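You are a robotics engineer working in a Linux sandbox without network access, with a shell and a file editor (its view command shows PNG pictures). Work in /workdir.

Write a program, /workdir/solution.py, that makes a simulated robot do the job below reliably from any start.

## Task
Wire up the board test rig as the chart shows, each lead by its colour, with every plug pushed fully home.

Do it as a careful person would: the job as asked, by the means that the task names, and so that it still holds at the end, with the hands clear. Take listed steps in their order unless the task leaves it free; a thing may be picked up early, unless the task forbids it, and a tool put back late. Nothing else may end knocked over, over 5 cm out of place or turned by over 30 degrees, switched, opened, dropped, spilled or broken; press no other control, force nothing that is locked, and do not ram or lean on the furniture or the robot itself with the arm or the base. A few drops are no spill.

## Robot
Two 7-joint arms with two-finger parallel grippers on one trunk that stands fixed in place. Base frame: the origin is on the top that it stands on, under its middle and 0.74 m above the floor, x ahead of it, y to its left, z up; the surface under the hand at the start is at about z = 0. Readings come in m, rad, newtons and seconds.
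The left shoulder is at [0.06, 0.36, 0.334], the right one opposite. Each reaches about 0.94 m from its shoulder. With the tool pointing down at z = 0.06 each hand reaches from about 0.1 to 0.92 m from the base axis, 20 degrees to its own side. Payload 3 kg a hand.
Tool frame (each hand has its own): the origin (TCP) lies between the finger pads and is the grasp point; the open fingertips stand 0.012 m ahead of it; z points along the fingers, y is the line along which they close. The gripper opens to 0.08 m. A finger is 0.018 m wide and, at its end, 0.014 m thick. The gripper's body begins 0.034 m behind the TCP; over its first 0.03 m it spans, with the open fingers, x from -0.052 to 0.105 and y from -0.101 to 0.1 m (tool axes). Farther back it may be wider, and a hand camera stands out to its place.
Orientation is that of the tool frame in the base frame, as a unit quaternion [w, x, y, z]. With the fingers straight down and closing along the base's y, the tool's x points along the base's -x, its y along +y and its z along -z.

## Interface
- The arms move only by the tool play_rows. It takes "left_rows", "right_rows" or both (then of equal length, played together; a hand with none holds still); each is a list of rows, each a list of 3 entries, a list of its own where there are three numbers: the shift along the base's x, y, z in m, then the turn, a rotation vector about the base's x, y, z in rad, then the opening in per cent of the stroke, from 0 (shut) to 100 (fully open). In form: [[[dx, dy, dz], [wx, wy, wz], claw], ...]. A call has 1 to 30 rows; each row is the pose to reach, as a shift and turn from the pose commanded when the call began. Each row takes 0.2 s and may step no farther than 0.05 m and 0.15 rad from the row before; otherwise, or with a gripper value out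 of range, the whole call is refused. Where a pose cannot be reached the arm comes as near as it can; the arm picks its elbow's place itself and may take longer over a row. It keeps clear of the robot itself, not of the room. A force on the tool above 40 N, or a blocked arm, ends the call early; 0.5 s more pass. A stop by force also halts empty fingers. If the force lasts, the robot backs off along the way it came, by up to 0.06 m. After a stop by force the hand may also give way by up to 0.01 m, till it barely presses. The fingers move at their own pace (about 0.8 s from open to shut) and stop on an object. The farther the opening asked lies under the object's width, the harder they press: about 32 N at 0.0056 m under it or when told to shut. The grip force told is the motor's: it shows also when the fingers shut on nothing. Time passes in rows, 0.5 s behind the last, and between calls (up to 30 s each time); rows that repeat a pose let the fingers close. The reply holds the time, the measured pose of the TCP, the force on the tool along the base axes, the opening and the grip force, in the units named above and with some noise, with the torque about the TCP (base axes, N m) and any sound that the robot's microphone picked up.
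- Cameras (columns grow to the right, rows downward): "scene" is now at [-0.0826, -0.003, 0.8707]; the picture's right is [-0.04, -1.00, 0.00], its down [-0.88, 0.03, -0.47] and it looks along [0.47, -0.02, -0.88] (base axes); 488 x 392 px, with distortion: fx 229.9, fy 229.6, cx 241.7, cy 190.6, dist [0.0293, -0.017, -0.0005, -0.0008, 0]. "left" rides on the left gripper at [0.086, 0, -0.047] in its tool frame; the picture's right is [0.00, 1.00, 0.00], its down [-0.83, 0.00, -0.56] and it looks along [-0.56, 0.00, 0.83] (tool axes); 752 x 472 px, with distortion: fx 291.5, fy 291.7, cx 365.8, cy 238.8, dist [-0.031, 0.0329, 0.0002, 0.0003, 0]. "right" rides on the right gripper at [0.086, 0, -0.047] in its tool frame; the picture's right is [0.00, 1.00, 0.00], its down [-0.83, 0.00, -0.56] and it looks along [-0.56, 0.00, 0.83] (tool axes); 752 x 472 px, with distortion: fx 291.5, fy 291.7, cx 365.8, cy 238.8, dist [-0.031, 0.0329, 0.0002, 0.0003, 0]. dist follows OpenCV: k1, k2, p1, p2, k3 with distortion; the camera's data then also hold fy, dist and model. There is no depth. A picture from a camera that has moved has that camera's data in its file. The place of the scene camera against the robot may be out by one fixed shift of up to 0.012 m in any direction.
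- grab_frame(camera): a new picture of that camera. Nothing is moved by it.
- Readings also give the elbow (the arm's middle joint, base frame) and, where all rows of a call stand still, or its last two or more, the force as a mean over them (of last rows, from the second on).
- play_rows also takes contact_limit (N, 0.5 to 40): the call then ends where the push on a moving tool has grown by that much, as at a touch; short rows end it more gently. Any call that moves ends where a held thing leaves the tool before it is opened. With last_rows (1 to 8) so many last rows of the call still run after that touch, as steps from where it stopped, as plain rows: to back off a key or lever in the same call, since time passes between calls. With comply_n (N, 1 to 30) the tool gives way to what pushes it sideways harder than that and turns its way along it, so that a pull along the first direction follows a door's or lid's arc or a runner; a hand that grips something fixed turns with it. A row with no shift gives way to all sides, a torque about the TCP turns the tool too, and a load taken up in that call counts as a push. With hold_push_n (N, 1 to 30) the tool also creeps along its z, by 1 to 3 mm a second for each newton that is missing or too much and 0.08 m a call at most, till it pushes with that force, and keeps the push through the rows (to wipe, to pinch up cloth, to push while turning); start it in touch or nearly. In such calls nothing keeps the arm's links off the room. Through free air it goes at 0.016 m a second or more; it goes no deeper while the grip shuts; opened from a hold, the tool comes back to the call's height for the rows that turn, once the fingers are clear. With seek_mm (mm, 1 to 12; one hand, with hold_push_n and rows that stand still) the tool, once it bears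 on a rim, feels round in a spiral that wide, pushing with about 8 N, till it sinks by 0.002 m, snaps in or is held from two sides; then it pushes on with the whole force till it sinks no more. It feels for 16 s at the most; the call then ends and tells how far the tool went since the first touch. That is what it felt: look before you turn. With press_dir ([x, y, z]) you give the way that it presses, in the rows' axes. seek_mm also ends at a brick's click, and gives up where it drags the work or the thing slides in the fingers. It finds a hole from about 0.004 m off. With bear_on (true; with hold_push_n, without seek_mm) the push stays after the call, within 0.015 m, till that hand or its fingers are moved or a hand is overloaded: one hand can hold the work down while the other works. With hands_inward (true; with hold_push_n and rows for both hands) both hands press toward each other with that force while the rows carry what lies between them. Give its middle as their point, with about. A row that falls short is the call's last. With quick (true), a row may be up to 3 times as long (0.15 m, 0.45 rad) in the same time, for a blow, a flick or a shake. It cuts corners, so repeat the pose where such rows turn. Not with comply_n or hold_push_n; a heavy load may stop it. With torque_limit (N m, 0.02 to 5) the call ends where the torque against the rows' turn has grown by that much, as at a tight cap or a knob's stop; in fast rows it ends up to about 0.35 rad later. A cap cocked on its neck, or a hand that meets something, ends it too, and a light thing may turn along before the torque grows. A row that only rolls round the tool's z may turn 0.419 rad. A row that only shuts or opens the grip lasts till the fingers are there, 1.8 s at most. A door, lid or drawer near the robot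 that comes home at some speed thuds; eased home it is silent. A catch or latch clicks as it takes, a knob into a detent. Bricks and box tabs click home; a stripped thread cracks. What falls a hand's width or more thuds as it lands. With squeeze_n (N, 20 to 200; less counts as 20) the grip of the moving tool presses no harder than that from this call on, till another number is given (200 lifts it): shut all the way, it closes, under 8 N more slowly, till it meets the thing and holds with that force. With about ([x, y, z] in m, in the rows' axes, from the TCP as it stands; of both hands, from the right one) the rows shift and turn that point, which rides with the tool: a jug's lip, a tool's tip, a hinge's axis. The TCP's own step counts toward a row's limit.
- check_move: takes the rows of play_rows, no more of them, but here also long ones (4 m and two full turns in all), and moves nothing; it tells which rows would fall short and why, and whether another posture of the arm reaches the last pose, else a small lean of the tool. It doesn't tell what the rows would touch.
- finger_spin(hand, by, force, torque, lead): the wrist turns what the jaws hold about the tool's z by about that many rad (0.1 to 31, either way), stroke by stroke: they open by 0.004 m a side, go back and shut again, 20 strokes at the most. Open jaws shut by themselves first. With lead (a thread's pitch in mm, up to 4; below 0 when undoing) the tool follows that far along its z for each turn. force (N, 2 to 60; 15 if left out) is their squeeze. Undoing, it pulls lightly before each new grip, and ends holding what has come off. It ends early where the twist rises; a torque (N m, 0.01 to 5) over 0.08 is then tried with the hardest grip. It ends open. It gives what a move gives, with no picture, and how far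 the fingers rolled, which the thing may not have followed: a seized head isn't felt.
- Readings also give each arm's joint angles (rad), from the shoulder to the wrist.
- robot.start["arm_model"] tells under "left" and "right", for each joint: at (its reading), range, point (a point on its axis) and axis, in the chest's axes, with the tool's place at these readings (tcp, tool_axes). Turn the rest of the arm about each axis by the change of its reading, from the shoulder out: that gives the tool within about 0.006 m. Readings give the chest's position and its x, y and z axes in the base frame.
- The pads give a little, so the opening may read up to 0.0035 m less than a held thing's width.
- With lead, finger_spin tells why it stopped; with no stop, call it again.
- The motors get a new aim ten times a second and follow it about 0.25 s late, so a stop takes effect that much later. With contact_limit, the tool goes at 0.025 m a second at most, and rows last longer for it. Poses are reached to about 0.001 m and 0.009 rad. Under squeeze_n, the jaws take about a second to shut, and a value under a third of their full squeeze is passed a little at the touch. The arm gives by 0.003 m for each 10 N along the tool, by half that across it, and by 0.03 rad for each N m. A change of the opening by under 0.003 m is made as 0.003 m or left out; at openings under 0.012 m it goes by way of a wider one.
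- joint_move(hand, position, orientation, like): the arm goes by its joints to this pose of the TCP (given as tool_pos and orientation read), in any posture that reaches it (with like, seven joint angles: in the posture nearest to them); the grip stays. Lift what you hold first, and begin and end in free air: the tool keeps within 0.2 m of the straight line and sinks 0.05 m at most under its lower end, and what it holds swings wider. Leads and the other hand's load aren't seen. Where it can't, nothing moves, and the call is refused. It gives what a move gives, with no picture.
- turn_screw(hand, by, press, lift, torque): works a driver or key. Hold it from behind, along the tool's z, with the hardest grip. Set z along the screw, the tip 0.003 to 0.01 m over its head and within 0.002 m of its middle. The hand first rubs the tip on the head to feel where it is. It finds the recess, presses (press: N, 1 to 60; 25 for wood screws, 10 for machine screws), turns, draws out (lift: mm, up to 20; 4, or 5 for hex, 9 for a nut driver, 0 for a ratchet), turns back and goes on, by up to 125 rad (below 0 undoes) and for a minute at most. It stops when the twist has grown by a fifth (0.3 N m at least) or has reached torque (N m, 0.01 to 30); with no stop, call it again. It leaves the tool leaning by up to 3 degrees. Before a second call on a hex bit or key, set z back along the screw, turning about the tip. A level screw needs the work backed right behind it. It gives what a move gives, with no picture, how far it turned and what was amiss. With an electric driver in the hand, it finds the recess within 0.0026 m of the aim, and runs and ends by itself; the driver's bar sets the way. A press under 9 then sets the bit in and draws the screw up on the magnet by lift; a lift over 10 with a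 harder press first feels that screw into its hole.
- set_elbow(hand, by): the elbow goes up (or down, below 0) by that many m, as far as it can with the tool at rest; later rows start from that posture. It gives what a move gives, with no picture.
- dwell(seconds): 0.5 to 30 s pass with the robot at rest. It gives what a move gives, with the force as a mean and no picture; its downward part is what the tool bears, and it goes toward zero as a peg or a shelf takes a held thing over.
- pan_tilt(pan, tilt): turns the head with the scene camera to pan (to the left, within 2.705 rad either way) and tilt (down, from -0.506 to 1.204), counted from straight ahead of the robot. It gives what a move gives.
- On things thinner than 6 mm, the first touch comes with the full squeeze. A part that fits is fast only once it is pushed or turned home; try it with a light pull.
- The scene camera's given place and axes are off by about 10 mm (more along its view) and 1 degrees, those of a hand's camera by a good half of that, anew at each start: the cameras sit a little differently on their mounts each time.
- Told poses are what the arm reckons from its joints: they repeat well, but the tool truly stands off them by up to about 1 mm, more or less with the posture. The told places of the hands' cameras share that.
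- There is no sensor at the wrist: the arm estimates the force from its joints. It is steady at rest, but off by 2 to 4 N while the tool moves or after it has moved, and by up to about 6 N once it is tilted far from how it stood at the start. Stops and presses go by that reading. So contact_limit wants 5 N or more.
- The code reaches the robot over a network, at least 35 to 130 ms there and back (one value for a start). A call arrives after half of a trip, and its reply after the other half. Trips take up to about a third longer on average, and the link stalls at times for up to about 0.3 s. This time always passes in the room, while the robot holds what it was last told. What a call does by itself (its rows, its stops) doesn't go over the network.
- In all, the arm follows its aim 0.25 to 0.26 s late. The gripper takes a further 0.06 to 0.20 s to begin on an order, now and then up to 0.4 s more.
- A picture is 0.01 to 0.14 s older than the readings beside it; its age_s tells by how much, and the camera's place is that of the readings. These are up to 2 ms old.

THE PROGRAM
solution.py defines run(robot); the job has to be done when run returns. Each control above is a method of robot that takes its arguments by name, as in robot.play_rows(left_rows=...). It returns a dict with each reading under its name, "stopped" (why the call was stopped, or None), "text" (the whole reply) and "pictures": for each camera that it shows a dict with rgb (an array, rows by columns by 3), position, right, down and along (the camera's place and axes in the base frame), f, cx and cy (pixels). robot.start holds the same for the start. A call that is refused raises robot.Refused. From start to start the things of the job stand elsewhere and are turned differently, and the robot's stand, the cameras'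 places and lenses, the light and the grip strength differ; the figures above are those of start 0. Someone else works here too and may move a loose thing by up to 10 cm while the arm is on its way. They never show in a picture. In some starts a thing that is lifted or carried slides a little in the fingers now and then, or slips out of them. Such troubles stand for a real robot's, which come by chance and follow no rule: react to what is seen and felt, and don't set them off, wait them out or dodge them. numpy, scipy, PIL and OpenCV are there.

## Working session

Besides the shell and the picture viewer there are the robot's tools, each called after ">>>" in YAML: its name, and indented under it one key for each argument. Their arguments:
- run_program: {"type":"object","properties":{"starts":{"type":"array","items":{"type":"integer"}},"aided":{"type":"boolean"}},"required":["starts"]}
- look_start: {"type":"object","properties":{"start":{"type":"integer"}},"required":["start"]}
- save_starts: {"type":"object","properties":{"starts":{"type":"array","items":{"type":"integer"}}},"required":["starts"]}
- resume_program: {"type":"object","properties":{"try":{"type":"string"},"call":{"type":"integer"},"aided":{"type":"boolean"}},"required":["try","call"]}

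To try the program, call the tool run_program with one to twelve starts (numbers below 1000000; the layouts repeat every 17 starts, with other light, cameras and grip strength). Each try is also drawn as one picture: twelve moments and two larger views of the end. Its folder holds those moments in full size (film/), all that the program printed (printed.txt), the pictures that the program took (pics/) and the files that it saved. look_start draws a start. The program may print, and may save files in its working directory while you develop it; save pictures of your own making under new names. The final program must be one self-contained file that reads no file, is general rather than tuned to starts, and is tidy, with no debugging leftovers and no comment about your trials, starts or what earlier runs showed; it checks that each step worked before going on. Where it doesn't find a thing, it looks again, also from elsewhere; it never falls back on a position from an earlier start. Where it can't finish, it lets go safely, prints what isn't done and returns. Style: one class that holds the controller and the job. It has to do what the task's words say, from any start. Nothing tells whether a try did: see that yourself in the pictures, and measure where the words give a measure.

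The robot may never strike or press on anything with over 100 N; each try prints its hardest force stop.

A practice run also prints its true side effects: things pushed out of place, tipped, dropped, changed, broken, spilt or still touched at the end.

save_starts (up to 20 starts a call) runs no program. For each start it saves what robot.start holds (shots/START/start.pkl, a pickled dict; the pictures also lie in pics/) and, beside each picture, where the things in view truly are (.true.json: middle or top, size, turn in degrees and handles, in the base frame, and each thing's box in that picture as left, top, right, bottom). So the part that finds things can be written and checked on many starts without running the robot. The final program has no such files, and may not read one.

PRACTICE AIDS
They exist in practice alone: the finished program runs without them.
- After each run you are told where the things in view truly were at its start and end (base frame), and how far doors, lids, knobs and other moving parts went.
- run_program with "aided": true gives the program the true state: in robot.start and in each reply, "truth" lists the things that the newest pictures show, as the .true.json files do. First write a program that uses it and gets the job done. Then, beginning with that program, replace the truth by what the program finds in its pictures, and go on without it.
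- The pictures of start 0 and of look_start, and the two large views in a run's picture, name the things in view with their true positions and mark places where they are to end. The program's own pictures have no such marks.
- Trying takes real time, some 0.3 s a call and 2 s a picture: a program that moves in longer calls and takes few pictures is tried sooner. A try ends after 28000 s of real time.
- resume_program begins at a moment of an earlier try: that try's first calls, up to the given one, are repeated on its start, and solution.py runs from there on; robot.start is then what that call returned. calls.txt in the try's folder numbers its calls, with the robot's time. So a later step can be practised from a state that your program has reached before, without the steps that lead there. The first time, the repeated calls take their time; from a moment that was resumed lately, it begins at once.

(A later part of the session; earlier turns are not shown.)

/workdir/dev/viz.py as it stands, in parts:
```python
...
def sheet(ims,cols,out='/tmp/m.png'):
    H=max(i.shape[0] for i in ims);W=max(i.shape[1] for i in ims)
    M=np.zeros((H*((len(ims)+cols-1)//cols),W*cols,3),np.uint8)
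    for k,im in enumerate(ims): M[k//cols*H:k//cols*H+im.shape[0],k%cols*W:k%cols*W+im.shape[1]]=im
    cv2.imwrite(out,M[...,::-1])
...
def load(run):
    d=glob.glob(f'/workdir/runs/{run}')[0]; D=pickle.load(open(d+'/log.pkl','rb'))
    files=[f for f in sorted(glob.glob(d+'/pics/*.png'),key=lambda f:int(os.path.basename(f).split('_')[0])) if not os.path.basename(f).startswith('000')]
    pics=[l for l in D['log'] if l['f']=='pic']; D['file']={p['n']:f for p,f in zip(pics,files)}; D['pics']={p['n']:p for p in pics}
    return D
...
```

```bash
cd /workdir; cat dev/hook.py dev/ev.py dev/ed.py dev/tops.py dev/pics.py dev/viz.py; ls runs/012_start1 runs/012_start1/film
```

```text
# ================= practice only
import pickle as _pk, functools as _ft, traceback as _tb
np.set_printoptions(precision=1, suppress=True, linewidth=250)
_LOG = []; _F = [None]; _ST = SimpleNamespace(n=0, pic=None, truth=None, clock=0)
def _say(*a): print(*a, file=_F[0], flush=True)
def _pose(p): return '%s e%s' % (np.asarray(p[0]) * 1000, Rotation.from_matrix(p[1]).as_euler('xyz', degrees=True))
def _fmt(v):
    if isinstance(v, tuple) and len(v) == 2 and getattr(v[1], 'shape', 0) == (3, 3): return _pose(v)
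    if isinstance(v, np.ndarray): return str(v * 1000) if v.size <= 7 else 'arr'
    if isinstance(v, SimpleNamespace):
        if hasattr(v, 'clarity'): return '<%s %s yaw %.0f c%.2f>' % (v.colour, v.middle * 1000, np.degrees(yaw_of(v.pose[1])), v.clarity)
        if hasattr(v, 'tilt'): return '<at %s yaw %.1f tilt %.2f b%d l%d h%d>' % (v.point[:2] * 1000, v.yaw, v.tilt, v.bodies, v.lying, v.hanging)
        if hasattr(v, 'plugging'): return '%s %s %s >%s %s land %s cost %.1f' % ('PLUG' if v.plugging else 'FETCH', v.hand[0], _fmt(v.plug), v.names[0], _fmt(v.grasp), _fmt(v.landing), v.cost)
        if hasattr(v, 'plugs'): return ' '.join(_fmt(p) for c in v.plugs for p in v.plugs[c])
        return '_'
    if isinstance(v, (list, tuple)): return '(' + ', '.join(_fmt(x) for x in v) + ')'
    if isinstance(v, dict): return '{}'
    if isinstance(v, float): return '%.3f' % v
    return str(v)[:60]
def _slim(v):
    if isinstance(v, SimpleNamespace):
        if hasattr(v, 'grid'): return ('bench', _slim(v.view))
        if hasattr(v, 'plugging'): return SimpleNamespace(**{k: _slim(x) for k, x in vars(v).items()})
        if hasattr(v, 'lens') or hasattr(v, 'clarity'): return SimpleNamespace(**{k: x for k, x in vars(v).items() if k not in ('rgb', 'bodies', 'lying', 'hanging')})
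        return v
    if isinstance(v, np.ndarray): return v if v.size < 400 else None
    if isinstance(v, (list, tuple)): return type(v)(_slim(x) for x in v)
    if isinstance(v, dict): return {k: _slim(x) for k, x in v.items()}
    return v if isinstance(v, (str, int, float, type(None), np.number)) else None
class _Proxy:
    def __init__(s, r): s.r = r; s.start = r.start; s.Refused = r.Refused
    def __getattr__(s, name):
        def call(**kw):
            _ST.n += 1
            try: l = getattr(s.r, name)(**kw)
            except s.r.Refused as e: _say('   #%d REFUSED' % _ST.n, name, e); raise
            if name == 'grab_frame':
                _ST.pic = (_ST.n + 4, kw['camera']); _ST.truth = l.get('truth')
                _LOG.append(dict(f='pic', n=_ST.n, cam=kw['camera'], truth=_ST.truth, pic={k: v for k, v in l['pictures'][kw['camera']].items() if k != 'rgb'}))
                _say('   #%d PIC' % _ST.n); return l
            h = kw.get('hand') or ('left' if 'left_rows' in kw else 'right'); _ST.clock = l['clock']
            cmd = np.array(kw[h + '_rows'][-1][0]) * 1000 if name == 'play_rows' else ''
            _say('   #%d %s %s t%.0f' % (_ST.n, name[:5], h[0], l['clock']), cmd, '->', np.array(l[h + '_tool_pos']) * 1000, 'F', np.array(l.get(h + '_mean force', l[h + '_force'])), 'g%.1f' % (l[h + '_finger_gap'] * 1000),
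                 'q', np.array(l[h + '_joint angles']) if name != 'play_rows' or kw.get('contact_limit') == 10 else '', l.get('heard') or '', 'STOP ' + l['stopped'][:130] if l['stopped'] else '', l['text'][:300] if 'seek_mm' in kw else '')
            _LOG.append(dict(f='call', n=_ST.n, name=name, hand=h, state={k: v for k, v in l.items() if k not in ('pictures', 'text', 'truth')}))
            return l
        return call
def _wrap(f, method, before, cond=lambda a, k: True):
    @_ft.wraps(f)
    def g(*a, **k):
        b = a[1:] if method else a
        if before: _say('>', f.__name__, _fmt([x for x in b if not hasattr(x, 'grid')]))
        try: r = f(*a, **k)
        except Exception as e:
            if before: _say('!!', f.__name__, repr(e))
            raise
        if not cond(a, k): return r
        if f.__name__ == 'look': r.pic = _ST.pic; return r
        if f.__name__ == 'fit_plug': _say('=', 'fit', _pose(a[3]), '->', _pose(r[0]), '%d/%d' % (r[1].sum(), len(r[1])))
        elif r is not None or not before: _say('=', f.__name__, _fmt(r))
        _LOG.append(dict(f=f.__name__, n=_ST.n, args=_slim(b), kw=k, ret=_slim(r), pic=_ST.pic))
        if f.__name__ in ('take', 'aim') and _ST.truth:
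            col = b[0].colour if f.__name__ != 'look_down' else 'none'
            _say('  truth', [(np.array(t['centre']) * 1000, t['yaw'] + 90, t['tilt']) for t in _ST.truth if t['name'] == col + ' test plug'])
        return r
    return g
for _n in ('take', 'carry_out', 'lay_out', 'aim', 'push_home', 'next_step', 'let_go', 'lay_down', 'shed_cable', 'reseat', 'measure_rig', 'locate', 'check_plugs', 'read_chart', 'pull_out'):
    if hasattr(RigWirer, _n): setattr(RigWirer, _n, _wrap(getattr(RigWirer, _n), True, True))
for _n in ('look_down', 'look'): setattr(RigWirer, _n, _wrap(getattr(RigWirer, _n), True, False))
for _n in ('adjust', 'socket_offset', 'best_order', 'sweep_start', 'laying_pose', 'hold_on'):
    if _n != 'hold_on': globals()[_n] = _wrap(globals()[_n], False, False)
fit_plug = _wrap(fit_plug, False, False, lambda a, k: a[5] != 5.0)
def run(robot):
    _F[0] = open('notes.txt', 'w'); w = RigWirer(_Proxy(robot))
    try: w.run()
    except Exception: _say(_tb.format_exc()); print(_tb.format_exc()[-600:])
    print('plugged', len(w.plugged), 't', _ST.clock, 'calls', _ST.n)
    _pk.dump(dict(log=_LOG, rigs=w.rigs, nominal=w.nominal, error=w.mount_error, plugged=w.plugged), open('log.pkl', 'wb'))
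import sys,re
for run in sys.argv[1:]:
    print('==',run); last=''; n=0; out=[]
    for l in open(f'/workdir/runs/{run}/notes.txt'):
        m=re.match(r'   #(\d+) ',l)
        if m: n=int(m.group(1))
        l=re.sub(r'\s+',' ',l.strip())
        if l.startswith('> carry_out'):
            g=re.match(r'> carry_out \((\w+) (\w) <(\w+) \[ ?(\S+) (\S+) \S+ ?\] yaw (\S+) c(\S+)> >(.*?) <at \[ ?(\S+) .*?\] yaw (\S+) tilt (\S+) (.*)> land (.*) cost (\S+)\)',l).groups()
            land='' if g[12]=='None' else 'L%.0f,%.0f'%tuple(float(x) for x in g[12].strip('[] ').split()[:2])
            out.append(f"#{n} {'' if g[0]=='PLUG' else 'FETCH '}{g[1]} {g[2]} {float(g[3]):.0f},{float(g[4]):.0f} y{g[5]} c{float(g[6]):.1f} >{g[7].split()[-1]} {'@%.0f '%float(g[8]) if g[0]!='PLUG' else ''}s{g[9]} {g[11].replace('b0 ','').replace('l0 ','').replace('h0','')} {land}")
        elif l.startswith('!!'):
            msg=l.split(' ',2)[2]
            if msg!=last: out.append(f'   #{n} {l[:110].replace("RuntimeError","")}')
            last=msg; continue
        elif l.startswith(('> shed','> reseat','> pull_out')) or 'REFUSED' in l: out.append(f'   #{n} {l[:50]}')
        elif 'clock:' in l or ('STOP' in l and re.search('sank|felt|seek|spiral',l)): out.append(f'   #{n} seek')
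        elif 'STOP' in l and 'changed by' not in l: out.append(f'   #{n} '+l[l.find('STOP'):][:100])
        elif 'thud' in l: out.append(f'   #{n} thud')
        last=''
    print('\n'.join(out))
import os
os.chdir('/workdir/src')
def sub(p,*pairs):
    s=open(p).read()
    for a,b in pairs:
        assert s.count(a)==1,(p,a,s.count(a)); s=s.replace(a,b)
    open(p,'w').write(s)
def between(p,a,b,new):
    s=open(p).read(); i=s.index(a); j=s.index(b,i) if b else len(s); open(p,'w').write(s[:i]+new+s[j:])
import sys; sys.path.insert(0,'/workdir/dev')
from viz import *
run=sys.argv[1]; sel=[int(a) for a in sys.argv[2:]]
D=load(run)
L=[l for l in D['log'] if l['f']=='look_down']
print(len(L),[ (i,l['n']) for i,l in enumerate(L)])
ims=[]
for i,l in enumerate(L):
    if sel and i not in sel: continue
    im=cv2.imread(D['file'][l['n']])[:340][::-1,::-1].copy()
    im=np.clip(im*(125/np.median(im)),0,255).astype(np.uint8)
    cv2.putText(im,f'{i} #{l["n"]}',(5,20),0,.7,(0,0,255),2); ims.append(im)
while len(ims)%2: ims.append(ims[0]*0)
cv2.imwrite('/tmp/m.png',np.vstack([np.hstack(ims[i:i+2]) for i in range(0,len(ims),2)]))
import sys; sys.path.insert(0,'/workdir/dev')
from viz import *
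from mont import mont
D=load(sys.argv[1]); mont([D['file'][int(n)] for n in sys.argv[4:]],'/tmp/m.png',int(sys.argv[2]),float(sys.argv[3]))
import sys; sys.path.insert(0,'/workdir/dev')
from sol import *
def crop(view,share,pose,shape,size=240,half=None,text=''):
    c=project(view,place(pose,[-0.014,0,0])); d=within(view.pose,place(pose,[-0.014,0,0]))[2]
    half=half or 0.03*291/d; k=size/(2*half)
    M=np.array([[-k,0,size/2+k*c[0]],[0,-k,size/2+k*c[1]]])
    a=cv2.warpAffine(view.rgb,M,(size,size),flags=cv2.INTER_CUBIC); a=np.clip(a*(120/max(np.median(view.rgb),40)),0,255).astype(np.uint8)
    b=cv2.warpAffine((share*255).astype(np.uint8),M,(size,size),flags=cv2.INTER_LINEAR); b=np.dstack([b]*3)
    pts,_=outline(view,pose,shape)
    for p in np.r_[project(view,place(pose,pts)),project(view,place(pose,[[shape.pin,0,0]]))]:
        q=M@np.r_[p,1]
        cv2.circle(b,(int(q[0]*8),int(q[1]*8)),8,(255,0,255),-1,cv2.LINE_AA,3); cv2.circle(a,(int(q[0]*8),int(q[1]*8)),4,(0,255,255),-1,cv2.LINE_AA,3)
    cv2.putText(a,text,(2,12),0,0.4,(255,0,255),1)
    return np.hstack([a,b])
def sheet(ims,cols,out='/tmp/m.png'):
    H=max(i.shape[0] for i in ims);W=max(i.shape[1] for i in ims)
    M=np.zeros((H*((len(ims)+cols-1)//cols),W*cols,3),np.uint8)
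    for k,im in enumerate(ims): M[k//cols*H:k//cols*H+im.shape[0],k%cols*W:k%cols*W+im.shape[1]]=im
    cv2.imwrite(out,M[...,::-1])
import pickle,glob,os
np.set_printoptions(precision=1,suppress=True,linewidth=200)
def load(run):
    d=glob.glob(f'/workdir/runs/{run}')[0]; D=pickle.load(open(d+'/log.pkl','rb'))
    files=[f for f in sorted(glob.glob(d+'/pics/*.png'),key=lambda f:int(os.path.basename(f).split('_')[0])) if not os.path.basename(f).startswith('000')]
    pics=[l for l in D['log'] if l['f']=='pic']; D['file']={p['n']:f for p,f in zip(pics,files)}; D['pics']={p['n']:p for p in pics}
    return D
def getview(D,n):
    p=D['pics'][n]; pic=dict(p['pic'],rgb=cv2.imread(D['file'][n])[...,::-1].copy()); h=p['cam']
    return make_view(pic,D['nominal'][h],D['error'][h]) if h!='scene' else make_view(pic)
def getbench(D,n,plugged=()):
    rig=D['rigs'][D['pics'][n]['cam']]; return bench_map(getview(D,n),rig,plugged),rig
runs/012_start1:
calls.txt
film
film.png
log.pkl
notes.txt
pics
printed.txt
solution.py

runs/012_start1/film:
00_0s.png
01_48s.png
02_104s.png
03_172s.png
04_272s.png
05_429s.png
06_672s.png
07_834s.png
08_1031s.png
09_1268s.png
10_1563s.png
11_1901s.png
```

View /workdir/runs/012_start1/film.png

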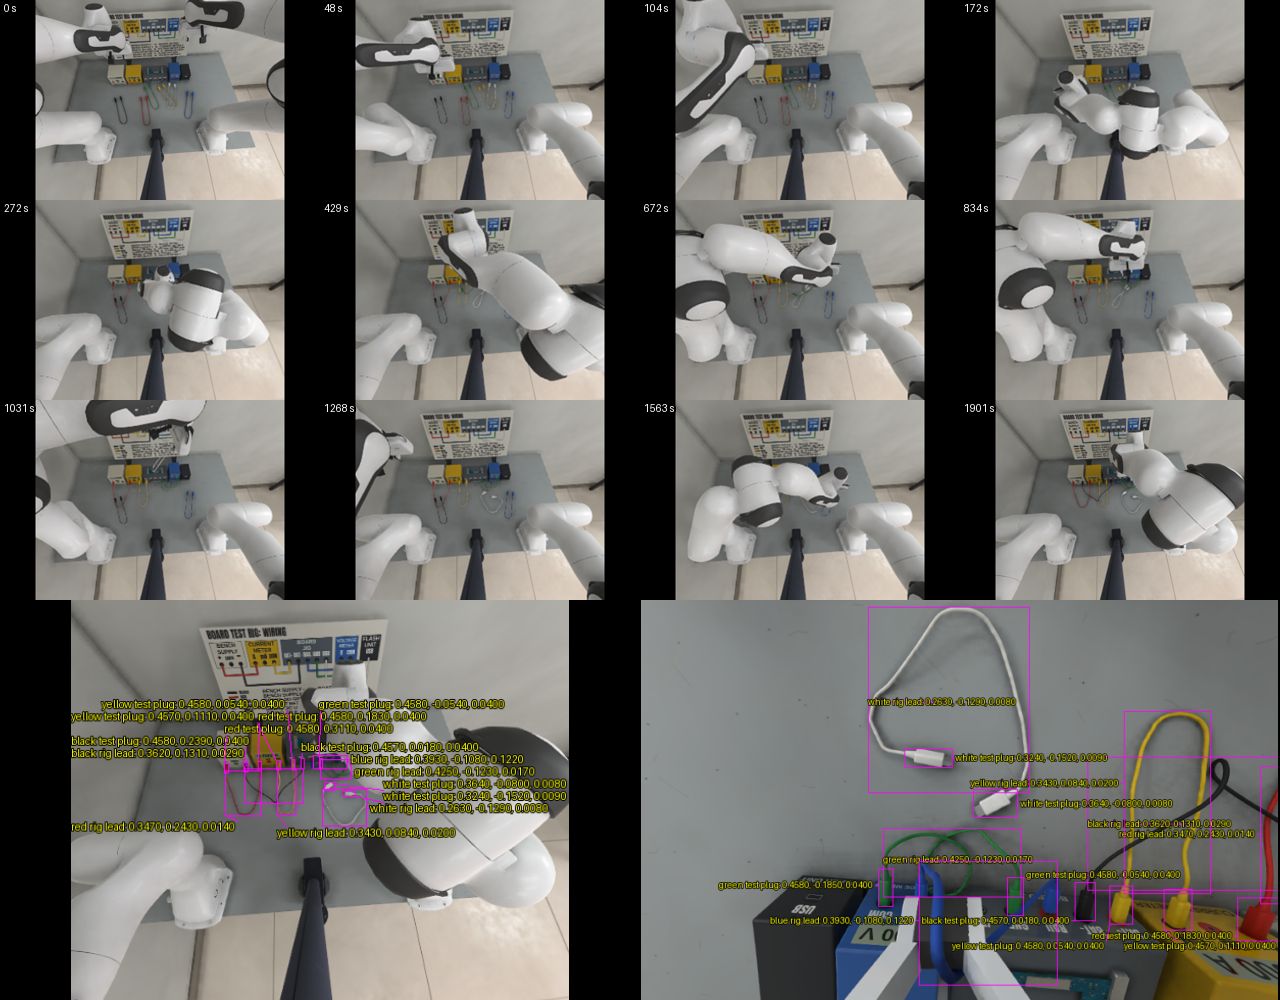

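```bash
cd /workdir; python3 dev/ev.py 012_start1 012_start14; cat runs/012_start1/printed.txt | head -40
```

```text
== 012_start1
   #2 #2 REFUSED joint_move it found no way there; nothi
   #6 #6 REFUSED joint_move it found no way there; nothi
#56 r red 324,100 y5 c1.9 >+ s0.0  L370,184
#102 r red 362,180 y-1 c2.0 >A s0.0  
#127 r yellow 410,-42 y25 c1.9 >COM s-0.2  L350,53
#160 r yellow 342,51 y13 c1.6 >BAT+ s0.0 l5  
#188 FETCH r green 444,24 y20 c2.0 >GND @-54 s-0.1  L391,-174
#218 l green 375,-177 y-21 c1.6 >COM s0.0  L389,-16
   #225 !! take ('the plug is not between the fingers')
#233 l green 374,-175 y-21 c1.9 >COM s0.0  L389,-16
   #240 !! take ('the plug is not between the fingers')
#248 l green 319,-62 y-3 c1.9 >COM s0.0 l17  L389,-16
   #273 seek
   #277 !! push_home ('the plug does not snap home')
#288 l green 368,-191 y-12 c2.0 >COM s0.0 b5 l8  L389,-16
#321 l green 377,-44 y7 c1.9 >GND s0.0 l35  
   #345 STOP stopped (left hand): the arm was blocked (forearm on something outside); the commanded pose is 
   #345 !! locate ('stopped (left hand): the arm was blocked (forearm on something outside); the commanded
   #353 STOP stopped (left hand): the arm was blocked (forearm on something outside); the commanded pose is 
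   #353 !! locate ('stopped (left hand): the arm was blocked (forearm on something outside); the commanded
   #361 STOP stopped (left hand): the arm was blocked (forearm on something outside); the commanded pose is 
   #361 !! locate ('stopped (left hand): the arm was blocked (forearm on something outside); the commanded
   #369 STOP stopped (left hand): the arm was blocked (forearm on something outside); the commanded pose is 
   #369 !! locate ('stopped (left hand): the arm was blocked (forearm on something outside); the commanded
   #377 STOP stopped (left hand): the arm was blocked (forearm on something outside); the commanded pose is 
   #377 !! locate ('stopped (left hand): the arm was blocked (forearm on something outside); the commanded
   #385 STOP stopped (left hand): the arm was blocked (forearm on something outside); the commanded pose is 
   #385 !! locate ('stopped (left hand): the arm was blocked (forearm on something outside); the commanded
#393 l white 422,-100 y-34 c1.5 >USB s0.4 l110 h228 L319,-88
   #402 !! take ('something lies under the hand')
#408 FETCH l white 401,-112 y-53 c1.5 >USB @-74 s0.1 l12  L319,-88
   #434 #434 REFUSED joint_move it found no way there; not
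#445 FETCH l white 372,-215 y-19 c1.8 >USB @-44 s0.4 l17  L329,-95
   #472 #472 REFUSED joint_move it found no way there; not
#483 FETCH l white 372,-215 y-18 c1.8 >USB @-14 s-0.3 l32  L319,-88
   #490 !! take ('something lies under the hand')
   #495 #495 REFUSED joint_move it found no way there; not
#506 l white 373,-182 y49 c1.3 >USB s0.0 l9  L329,-88
   #513 !! take ('something lies under the hand')
   #518 #518 REFUSED joint_move it found no way there; not
#529 FETCH l white 374,-216 y-21 c1.8 >USB @-104 s0.0 l1  L319,-88
#563 r black 342,254 y17 c1.9 >- s0.0  L370,98
#600 r black 358,109 y-1 c1.8 >BAT- s0.0 l56 h86 
   #621 seek
   #621 !! push_home ('the pin does not enter the socket')
#633 r black 392,85 y-60 c1.4 >BAT- s0.6 h154 
   #643 !! take ('the plug is not between the fingers')
#648 FETCH r black 399,74 y-65 c1.4 >BAT- @-64 s0.6 h64 
   #660 !! lay_down ('the lead is caught or has left the fingers')
   #663 !! lay_down ('the lead is caught or has left the fingers')
#671 r black 396,78 y-35 c1.8 >BAT- s0.2 b8 h124 
#704 l blue 353,-259 y-15 c1.9 >V s0.0  L369,-8
   #741 STOP stopped (left hand): the arm was blocked (upper arm on something outside); the commanded pose i
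   #751 #751 REFUSED joint_move it found no way there; not
#755 r blue 380,-38 y69 c1.9 >RAIL s-0.2 h54 
   #765 !! take ('something lies under the hand')
#772 r blue 388,-46 y75 c1.9 >RAIL s-0.8 h149 
   #795 seek
   #797 !! push_home ('the plug does not snap home')
#809 r blue 375,-10 y40 c2.0 >RAIL s-0.2  
   #830 seek
   #833 !! push_home ('the plug does not snap home')
#845 r blue 375,-11 y38 c2.0 >RAIL s0.0  
   #862 seek
   #865 !! push_home ('the plug does not snap home')
   #868 !! lay_down ('the lead is caught or has left the fingers')
#876 FETCH r blue 459,-20 y5 c1.5 >RAIL @-64 s0.2  
   #882 !! take ('the cable is not between the fingers')
   #885 STOP stopped (right hand): the force on the tool passed its limit at 46 N (the readings are from aft
   #885 !! next_step ('stopped (right hand): the force on the tool passed its limit at 46 N (the readings 
   #886 STOP stopped (right hand): the force on the tool passed its limit at 49 N (the readings are from aft
   #886 !! next_step ('stopped (right hand): the force on the tool passed its limit at 49 N (the readings 
   #887 STOP stopped (right hand): the force on the tool passed its limit at 65 N (the readings are from aft
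   #887 !! next_step ('stopped (right hand): the force on the tool passed its limit at 65 N (the readings 
   #888 STOP stopped (right hand): the force on the tool passed its limit at 54 N (the readings are from aft
   #888 !! next_step ('stopped (right hand): the force on the tool passed its limit at 54 N (the readings 
   #889 STOP stopped (right hand): the force on the tool passed its limit at 63 N (the readings are from aft
   #889 !! next_step ('stopped (right hand): the force on the tool passed its limit at 63 N (the readings 
   #890 STOP stopped (right hand): the force on the tool passed its limit at 55 N (the readings are from aft
   #890 !! next_step ('stopped (right hand): the force on the tool passed its limit at 55 N (the readings 
   #891 #891 REFUSED joint_move it found no way there; not
   #892 STOP stopped in row 2 (right hand): the force on the tool passed its limit at 61 N (the readings are
== 012_start14
   #2 STOP stopped (left hand): the arm was blocked (forearm on something outside); the commanded pose is 
green lead: the plug is not between the fingers
green lead: the plug is not between the fingers
green lead: the plug does not snap home
blue lead: stopped (left hand): the arm was blocked (forearm on something outside); the commanded pose is now the measured one
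blue lead: stopped (left hand): the arm was blocked (forearm on something outside); the commanded pose is now the measured one
blue lead: stopped (left hand): the arm was blocked (forearm on something outside); the commanded pose is now the measured one
blue lead: stopped (left hand): the arm was blocked (forearm on something outside); the commanded pose is now the measured one
blue lead: stopped (left hand): the arm was blocked (forearm on something outside); the commanded pose is now the measured one
blue lead: stopped (left hand): the arm was blocked (forearm on something outside); the commanded pose is now the measured one
white lead: something lies under the hand
white lead: something lies under the hand
white lead: something lies under the hand
black lead: the pin does not enter the socket
black lead: the plug is not between the fingers
black lead: the lead is caught or has left the fingers
The plug is put down on the spot: the lead is caught or has left the fingers
blue lead: stopped (left hand): the arm was blocked (upper arm on something outside); the commanded pose is now the measured one
blue lead: something lies under the hand
blue lead: the plug does not snap home
blue lead: the plug does not snap home
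blue lead: the plug does not snap home
The plug is put down on the spot: the lead is caught or has left the fingers
blue lead: the cable is not between the fingers
white lead: stopped (right hand): the force on the tool passed its limit at 46 N (the readings are from after the stop); the commanded pose is now the measured one
white lead: stopped (right hand): the force on the tool passed its limit at 49 N (the readings are from after the stop); the commanded pose is now the measured one
white lead: stopped (right hand): the force on the tool passed its limit at 65 N (the readings are from after the stop); the commanded pose is now the measured one
white lead: stopped (right hand): the force on the tool passed its limit at 54 N (the readings are from after the stop); the commanded pose is now the measured one
white lead: stopped (right hand): the force on the tool passed its limit at 63 N (the readings are from after the stop); the commanded pose is now the measured one
white lead: stopped (right hand): the force on the tool passed its limit at 55 N (the readings are from after the stop); the commanded pose is now the measured one
=0.05)
    ~~~~~~~~~~~^^^^^^^^^^^^^^^^^^^^^^^^^^^^^^^^^^^^^^^^^^^^^^^^^^^^^^^^^^^^^^^^^^^^^^^^^^
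  File "solution.py", line 969, in travel
    self.move((position, rotation))
    ~~~~~~~~~^^^^^^^^^^^^^^^^^^^^^^
  File "solution.py", line 938, in move
    stopped = self.play(goal[0] - position, turn_between(rotation, goal[1]), **options)
  File "solution.py", line 932, in play
    raise RuntimeError(self.state["stopped"])
RuntimeError: stopped in row 2 (right hand): the force on the tool passed its limit at 61 N (the readings are from after the stop); the commanded pose is now the measured one
```

```bash
cd /workdir; sed -n '/#248 /,/#288 /p' runs/012_start1/notes.txt | cut -c1-200 | sed 's/  */ /g'
```

```text
 #248 PIC
= look_down <green [319.1 -61.9 7.6] yaw -3 c1.91> <green [ 373.8 -175.2 7.7] yaw -23 c1.90> <white [ 424.4 -101.7 5.4] yaw -31 c1.81> <white [ 402.8 -115.4 4.5] yaw -57 c1.69> <blue [ 351.
= locate <green [319.1 -61.9 7.6] yaw -3 c1.91> <green [ 373.8 -175.2 7.7] yaw -23 c1.90> <white [ 424.4 -101.7 5.4] yaw -31 c1.81> <white [ 402.8 -115.4 4.5] yaw -57 c1.69> <blue [ 351. -
= next_step PLUG l <green [319.1 -61.9 7.6] yaw -3 c1.91> >voltage meter COM <at [-21. 0.] yaw 0.0 tilt 0.25 b0 l17 h0> land [389.3 -16.1 0. ] cost -1.7
> carry_out (PLUG l <green [319.1 -61.9 7.6] yaw -3 c1.91> >voltage meter COM <at [-21. 0.] yaw 0.0 tilt 0.25 b0 l17 h0> land [389.3 -16.1 0. ] cost -1.7)
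> take (<green [319.1 -61.9 7.6] yaw -3 c1.91>, <at [-21. 0.] yaw 0.0 tilt 0.25 b0 l17 h0>)
 #249 joint l t548 -> [326.7 -61.4 137.5] F [ 1.9 2.5 -1.8] g21.6 q [ 1.5 0.2 -0.4 2.5 -0.1 0.4 1.1] 
 #250 joint l t549 -> [312.2 -61.1 135.3] F [ 1. 2. -2.4] g21.6 q [ 1.6 0.2 -0.5 2.5 -0.3 0.4 1.3] 
 #251 play_ l t551 [ -0.1 -0.4 -71.2] -> [312.3 -62.1 63.2] F [-1.2 1.1 -0.3] g21.6 q 
 #252 PIC
= fit [333.1 -62.7 7.6] e[-0. -0.1 -3.4] -> [332.4 -62.8 9.3] e[ 2.8 -3.2 -4.1] 61/64
 #253 play_ l t552 [ -0.8 0.8 -28.8] -> [311. -61.3 35.3] F [0.9 3.5 0.3] g21.6 q 
 #254 play_ l t554 [ 0.5 0. -17.2] -> [311.5 -61.1 17.8] F [ 0.7 2.6 -0.1] g21.6 q 
 #255 play_ l t555 [0. 0. 0.] -> [311.6 -61. 17.8] F [-0.1 2.9 0.1] g10.8 q 
 truth [(array([ 376., -176., 7.]), 156.0, 90), (array([322., -62., 8.]), 177.0, 94)]
 #256 play_ l t559 [ 0. 0. 77.2] -> [311.7 -60.6 94.6] F [ 1.2 2.8 -4. ] g10.8 q [ 1.6 0.3 -0.5 2.5 -0.3 0.2 1.3] 
> lay_out (PLUG l <green [319.1 -61.9 7.6] yaw -3 c1.91> >voltage meter COM <at [-21. 0.] yaw 0.0 tilt 0.25 b0 l17 h0> land [389.3 -16.1 0. ] cost -1.7)
 #257 play_ l t568 [ 20.5 0. 220. ] -> [332.2 -60.9 315.1] F [-1.2 0.9 -4.3] g10.8 q [ 1.4 -0.1 -0.4 2.3 -0.1 1. 1. ] 
 #258 play_ l t576 [ 17.1 0.3 182.9] -> [348.9 -60.8 497.7] F [-0.2 1.5 -2.2] g10.8 q [ 1.4 -0.1 -0.5 1.7 0.1 1.6 0.9] 
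 #259 play_ l t583 [20.4 24.7 0.3] -> [369.5 -35.7 498.1] F [-1. 2.1 -2.3] g10.8 q [ 1.6 -0.1 -0.8 1.8 0.2 1.6 -1.8] 
 #260 play_ l t586 [ -0.2 -0.4 -60.1] -> [369.5 -36.4 438.2] F [-0.8 1.6 -1.7] g10.8 q [ 1.6 -0.1 -0.8 1.9 0.3 1.6 -1.9] 
 #261 play_ l t590 [-50.2 -4.7 -90.2] -> [319.3 -41.2 347.9] F [ 1. 2.7 -1.1] g10.8 q [ 1.6 -0.1 -0.8 2.1 0.5 1.4 -2. ] 
 #262 play_ l t595 [-40. -9.9 -99.9] -> [278.7 -51.5 248.1] F [-0.4 1.2 -0.3] g10.8 q [ 1.6 0. -0.7 2.3 0.6 1.2 -1.9] 
 #263 play_ l t599 [ 20.6 -34.6 -70.1] -> [299.8 -85.8 178.1] F [-1.4 4.1 -1.9] g10.8 q [ 1.6 0.1 -0.6 2.4 0.7 0.7 -0.8] 
> aim (<green [319.1 -61.9 7.6] yaw -3 c1.91>, voltage meter COM, [-17.4 0. 16.6] e[-179.9 -14.4 180. ])
 #264 play_ l t605 [ 88.4 -72.3 -72.3] -> [ 388. -158.6 105.7] F [-0.1 2. -3.2] g10.8 q [ 1.9 0.7 -0.9 2.1 0.8 0.5 0.4] 
 #265 play_ l t606 [11.3 -8.5 -8.9] -> [ 399.8 -166.6 96.6] F [-0.2 2. -1.6] g10.8 q [ 1.9 0.8 -0.9 2. 0.7 0.6 0.6] 
 #266 play_ l t608 [ 22.5 -0.5 -16.8] -> [ 422.6 -166.8 79.7] F [ 0.9 4.3 -1.9] g10.8 q 
 #267 PIC
= socket_offset [-0. -0.3 -0. ]
= aim [ 469.3 -185.4 40. ] e[ 0. 0. -0.]
 truth [(array([368., -17., 8.]), 1.0, 85), (array([ 433., -167., 69.]), 179.0, 94)]
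> push_home (<green [319.1 -61.9 7.6] yaw -3 c1.91>, [ 469.3 -185.4 40. ] e[ 0. 0. -0.], [-17.4 0. 16.6] e[-179.9 -14.4 180. ])
 #268 play_ l t609 [ 2.7 -18.6 -3.9] -> [ 424.7 -185.5 76. ] F [ 1.3 2.2 -2.5] g10.8 q 
 #269 play_ l t610 [ 2.6 0.1 -24.2] -> [ 427.6 -185.4 51.8] F [-1. 2.1 -0.4] g10.8 q 
 #270 play_ l t611 [ 1.7 -0. -0. ] -> [ 429.2 -185.4 51.7] F [-0.6 2. -1.4] g10.8 q 
 #271 play_ l t614 [10.5 -0. 0. ] -> [ 433.6 -186. 51.3] F [-1.3 1.8 -2.2] g10.8 q STOP stopped in row 10 (left hand): the force on the tool changed by as much as was asked; the commanded po
 #272 play_ l t615 [-3. 0. -0.] -> [ 430.5 -185.7 51.5] F [ 2.1 1. -1.8] g10.8 q 
 #273 play_ l t619 [0. 0. 0.] -> [ 441.3 -185.1 49.6] F [-7.2 1.5 -0.3] g10.8 q STOP stopped in row 4 (left hand): it sank and bears again, or is held from two sides; the commanded pose is now 
left_tool_pos: [0.4413, -0.1851, 0.0496]
left_orientation: [0.113, -0.006, 0.994, -0.003]
left_force: [-2.0, -0.6, -2.4]
left_mean force: [-7.21, 1.5, -0.26]
left_ft_torque: [-0.07, -0.21, -0.02]
left_finger_gap: 0.0108
left_finger_force: 36.1
left_joint angles: [1.73, 0.974, -0.791, 1.
 #274 play_ l t622 [ 8.3 -0. 0. ] -> [ 442.2 -185.3 49.7] F [-18.8 5.2 2. ] g10.8 q 
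 #275 play_ l t624 [ 5.7 -0. 0. ] -> [ 444.1 -185.6 50.2] F [-29.7 11.2 4.5] g10.8 q 
 #276 play_ l t625 [ 2.4 -0. 0. ] -> [ 446.2 -185.8 50.4] F [-28. 11.2 4.2] g10.8 q 
 #277 play_ l t626 [ 2.9 -0. 0. ] -> [ 446.3 -185.8 50.4] F [-36.3 15.2 8.2] g10.8 q 
!! push_home RuntimeError('the plug does not snap home')
!! carry_out RuntimeError('the plug does not snap home')
> let_go ()
 #278 play_ l t630 [-64. 0. 2.] -> [ 396.6 -185. 51.5] F [ 3.8 0.5 -2.8] g10.8 q 
 #279 play_ l t632 [ 0. 0. 43.5] -> [ 396.5 -184.7 94.7] F [ 1.6 1.6 -2.6] g10.8 q [ 1.9 0.9 -0.9 1.9 0.7 0.6 0.7] 
> lay_down (PLUG l <green [319.1 -61.9 7.6] yaw -3 c1.91> >voltage meter COM <at [-21. 0.] yaw 0.0 tilt 0.25 b0 l17 h0> land [389.3 -16.1 0. ] cost -1.7)
= laying_pose [ 362.3 -185.1 20.1] e[180. 14.3 180. ]
 #280 play_ l t634 [-34.2 -0.4 0.3] -> [ 362.3 -185.4 94.9] F [ 0.5 1.3 -1.5] g10.8 q [ 2. 0.8 -0.9 2. 0.7 0.6 0.7] 
 #281 play_ l t635 [ -0. 0.3 -34.8] -> [ 362.1 -185.6 60.9] F [ 1.8 0.7 -3. ] g10.8 q 
 #282 play_ l t637 [ 0.2 0.5 -40.8] -> [ 362.5 -184.2 19.1] F [-0.5 2.2 -1.8] g10.8 q 
 #283 play_ l t639 [0. 0. 0.] -> [ 362.5 -184.3 19.2] F [-0.1 2.5 -1.8] g20.0 q 
 #284 play_ l t644 [ 0. 0. 115.8] -> [ 362.2 -184.5 135.8] F [-0.2 2.9 -3.3] g20.0 q [ 2. 0.8 -1. 2. 0.6 0.7 0.7] 
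> next_step (green)
 #285 joint l t646 -> [ 374. -119.5 239.9] F [-0.9 1. -3. ] g20.0 q [ 1.7 0.4 -0.9 1.9 0.6 1.3 0.5] 
 #286 PIC
= look_down <green [364.4 -9.2 6.5] yaw -20 c1.98> <green [ 367.6 -192.1 6.4] yaw -11 c1.97> <white [ 424.3 -101.7 5.5] yaw -31 c1.87> <white [ 402.4 -115. 5.1] yaw -57 c1.78> <blue [ 340
> locate (green)
 #287 joint l t649 -> [429.7 -8.9 149.7] F [-1. 0.2 -0.8] g20.0 q [ 1.5 0.5 -0.9 2.1 0.7 1.1 0.3] 
 #288 PIC
```

```bash
cd /workdir; grep -n -A6 "^> aim" runs/012_start1/notes.txt | grep PIC | awk '{print $2}' | tr -d '#' | tr '\n' ' '
```

```text
79 113 146 172 267 308 332 585 615 686 726 789 824 856 
```

```bash
cd /workdir; cat > /tmp/a.py <<'E'
import sys; sys.path.insert(0,'/workdir/dev')
from viz import *
D=load('012_start1')
ims=[]
for n in (79,146,267,308,615,789,824,856):
    im=cv2.imread(D['file'][n])[...,::-1][150:430,226:506]
    im=cv2.resize(im,None,fx=1.3,fy=1.3,interpolation=cv2.INTER_CUBIC).copy()
    cv2.putText(im,str(n),(5,20),0,.7,(255,0,255),2); ims.append(im)
sheet(ims,4)
E
python3 /tmp/a.py; grep -A1 "^= aim" runs/012_start1/notes.txt | grep truth | sed 's/  */ /g; s/array//g'
```

```text
 truth [(([430., 293., 68.]), 1.0, 92), (([362., 183., 6.]), 8.0, 90)]
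 truth [(([458., 311., 40.]), 0.0, 91), (([431., 164., 69.]), 0.0, 90)]
 truth [(([430., 128., 67.]), 0.0, 90), (([341., 52., 11.]), -8.0, 67)]
 truth [(([458., 111., 40.]), 0.0, 90), (([433., 35., 69.]), 0.0, 90)]
 truth [(([368., -17., 8.]), 1.0, 85), (([ 433., -167., 69.]), 179.0, 94)]
 truth [(([378., -43., 7.]), 30.0, 85), (([ 432., -167., 68.]), 1.0, 90)]
 truth [(([430., -36., 69.]), 25.0, 85), (([ 458., -185., 40.]), -8.0, 91)]
 truth [(([359., 109., 7.]), 178.0, 90), (([430., 221., 68.]), 0.0, 90)]
 truth [(([437., 36., 69.]), 181.0, 84), (([458., 239., 40.]), 0.0, 90)]
 truth [(([434., 35., 69.]), 4.0, 90), (([458., 239., 40.]), 0.0, 90)]
 truth []
 truth []
 truth []
 truth []
```

View /tmp/m.png

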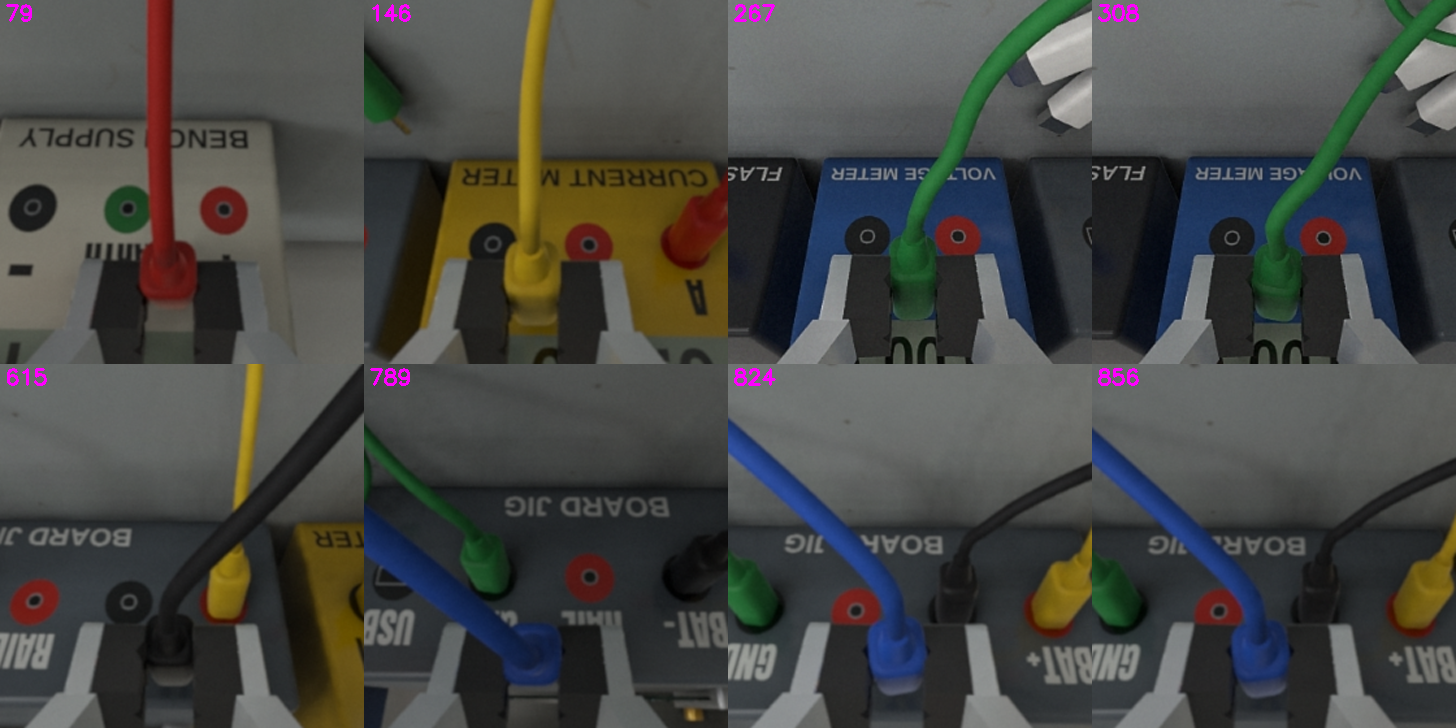

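```bash
cd /workdir; python3 dev/tops.py 012_start1 | cut -c1-900; python3 - <<'E'
import sys; sys.path.insert(0,'/workdir/dev')
from viz import *
D=load('012_start1')
ims=[]
for n in (54,100,125,158,186,216,286,319,598,702,753,807):
    n=min(D['file'],key=lambda k:abs(k-n))
    im=cv2.imread(D['file'][n])[:340,100:660][::-1,::-1,::-1].copy()
    im=np.clip(im*(125/np.median(im)),0,255).astype(np.uint8)
    cv2.putText(im,str(n),(5,20),0,.7,(255,0,255),2); ims.append(im)
sheet(ims,3)
E
```

```text
64 [(0, 25), (1, 43), (2, 50), (3, 52), (4, 96), (5, 98), (6, 125), (7, 127), (8, 158), (9, 160), (10, 185), (11, 188), (12, 211), (13, 213), (14, 231), (15, 233), (16, 246), (17, 248), (18, 286), (19, 288), (20, 319), (21, 321), (22, 343), (23, 351), (24, 359), (25, 367), (26, 375), (27, 383), (28, 391), (29, 393), (30, 406), (31, 408), (32, 432), (33, 441), (34, 470), (35, 479), (36, 493), (37, 502), (38, 516), (39, 525), (40, 556), (41, 558), (42, 598), (43, 600), (44, 631), (45, 633), (46, 646), (47, 648), (48, 669), (49, 671), (50, 697), (51, 700), (52, 737), (53, 739), (54, 747), (55, 749), (56, 770), (57, 772), (58, 806), (59, 809), (60, 843), (61, 845), (62, 873), (63, 876)]
```

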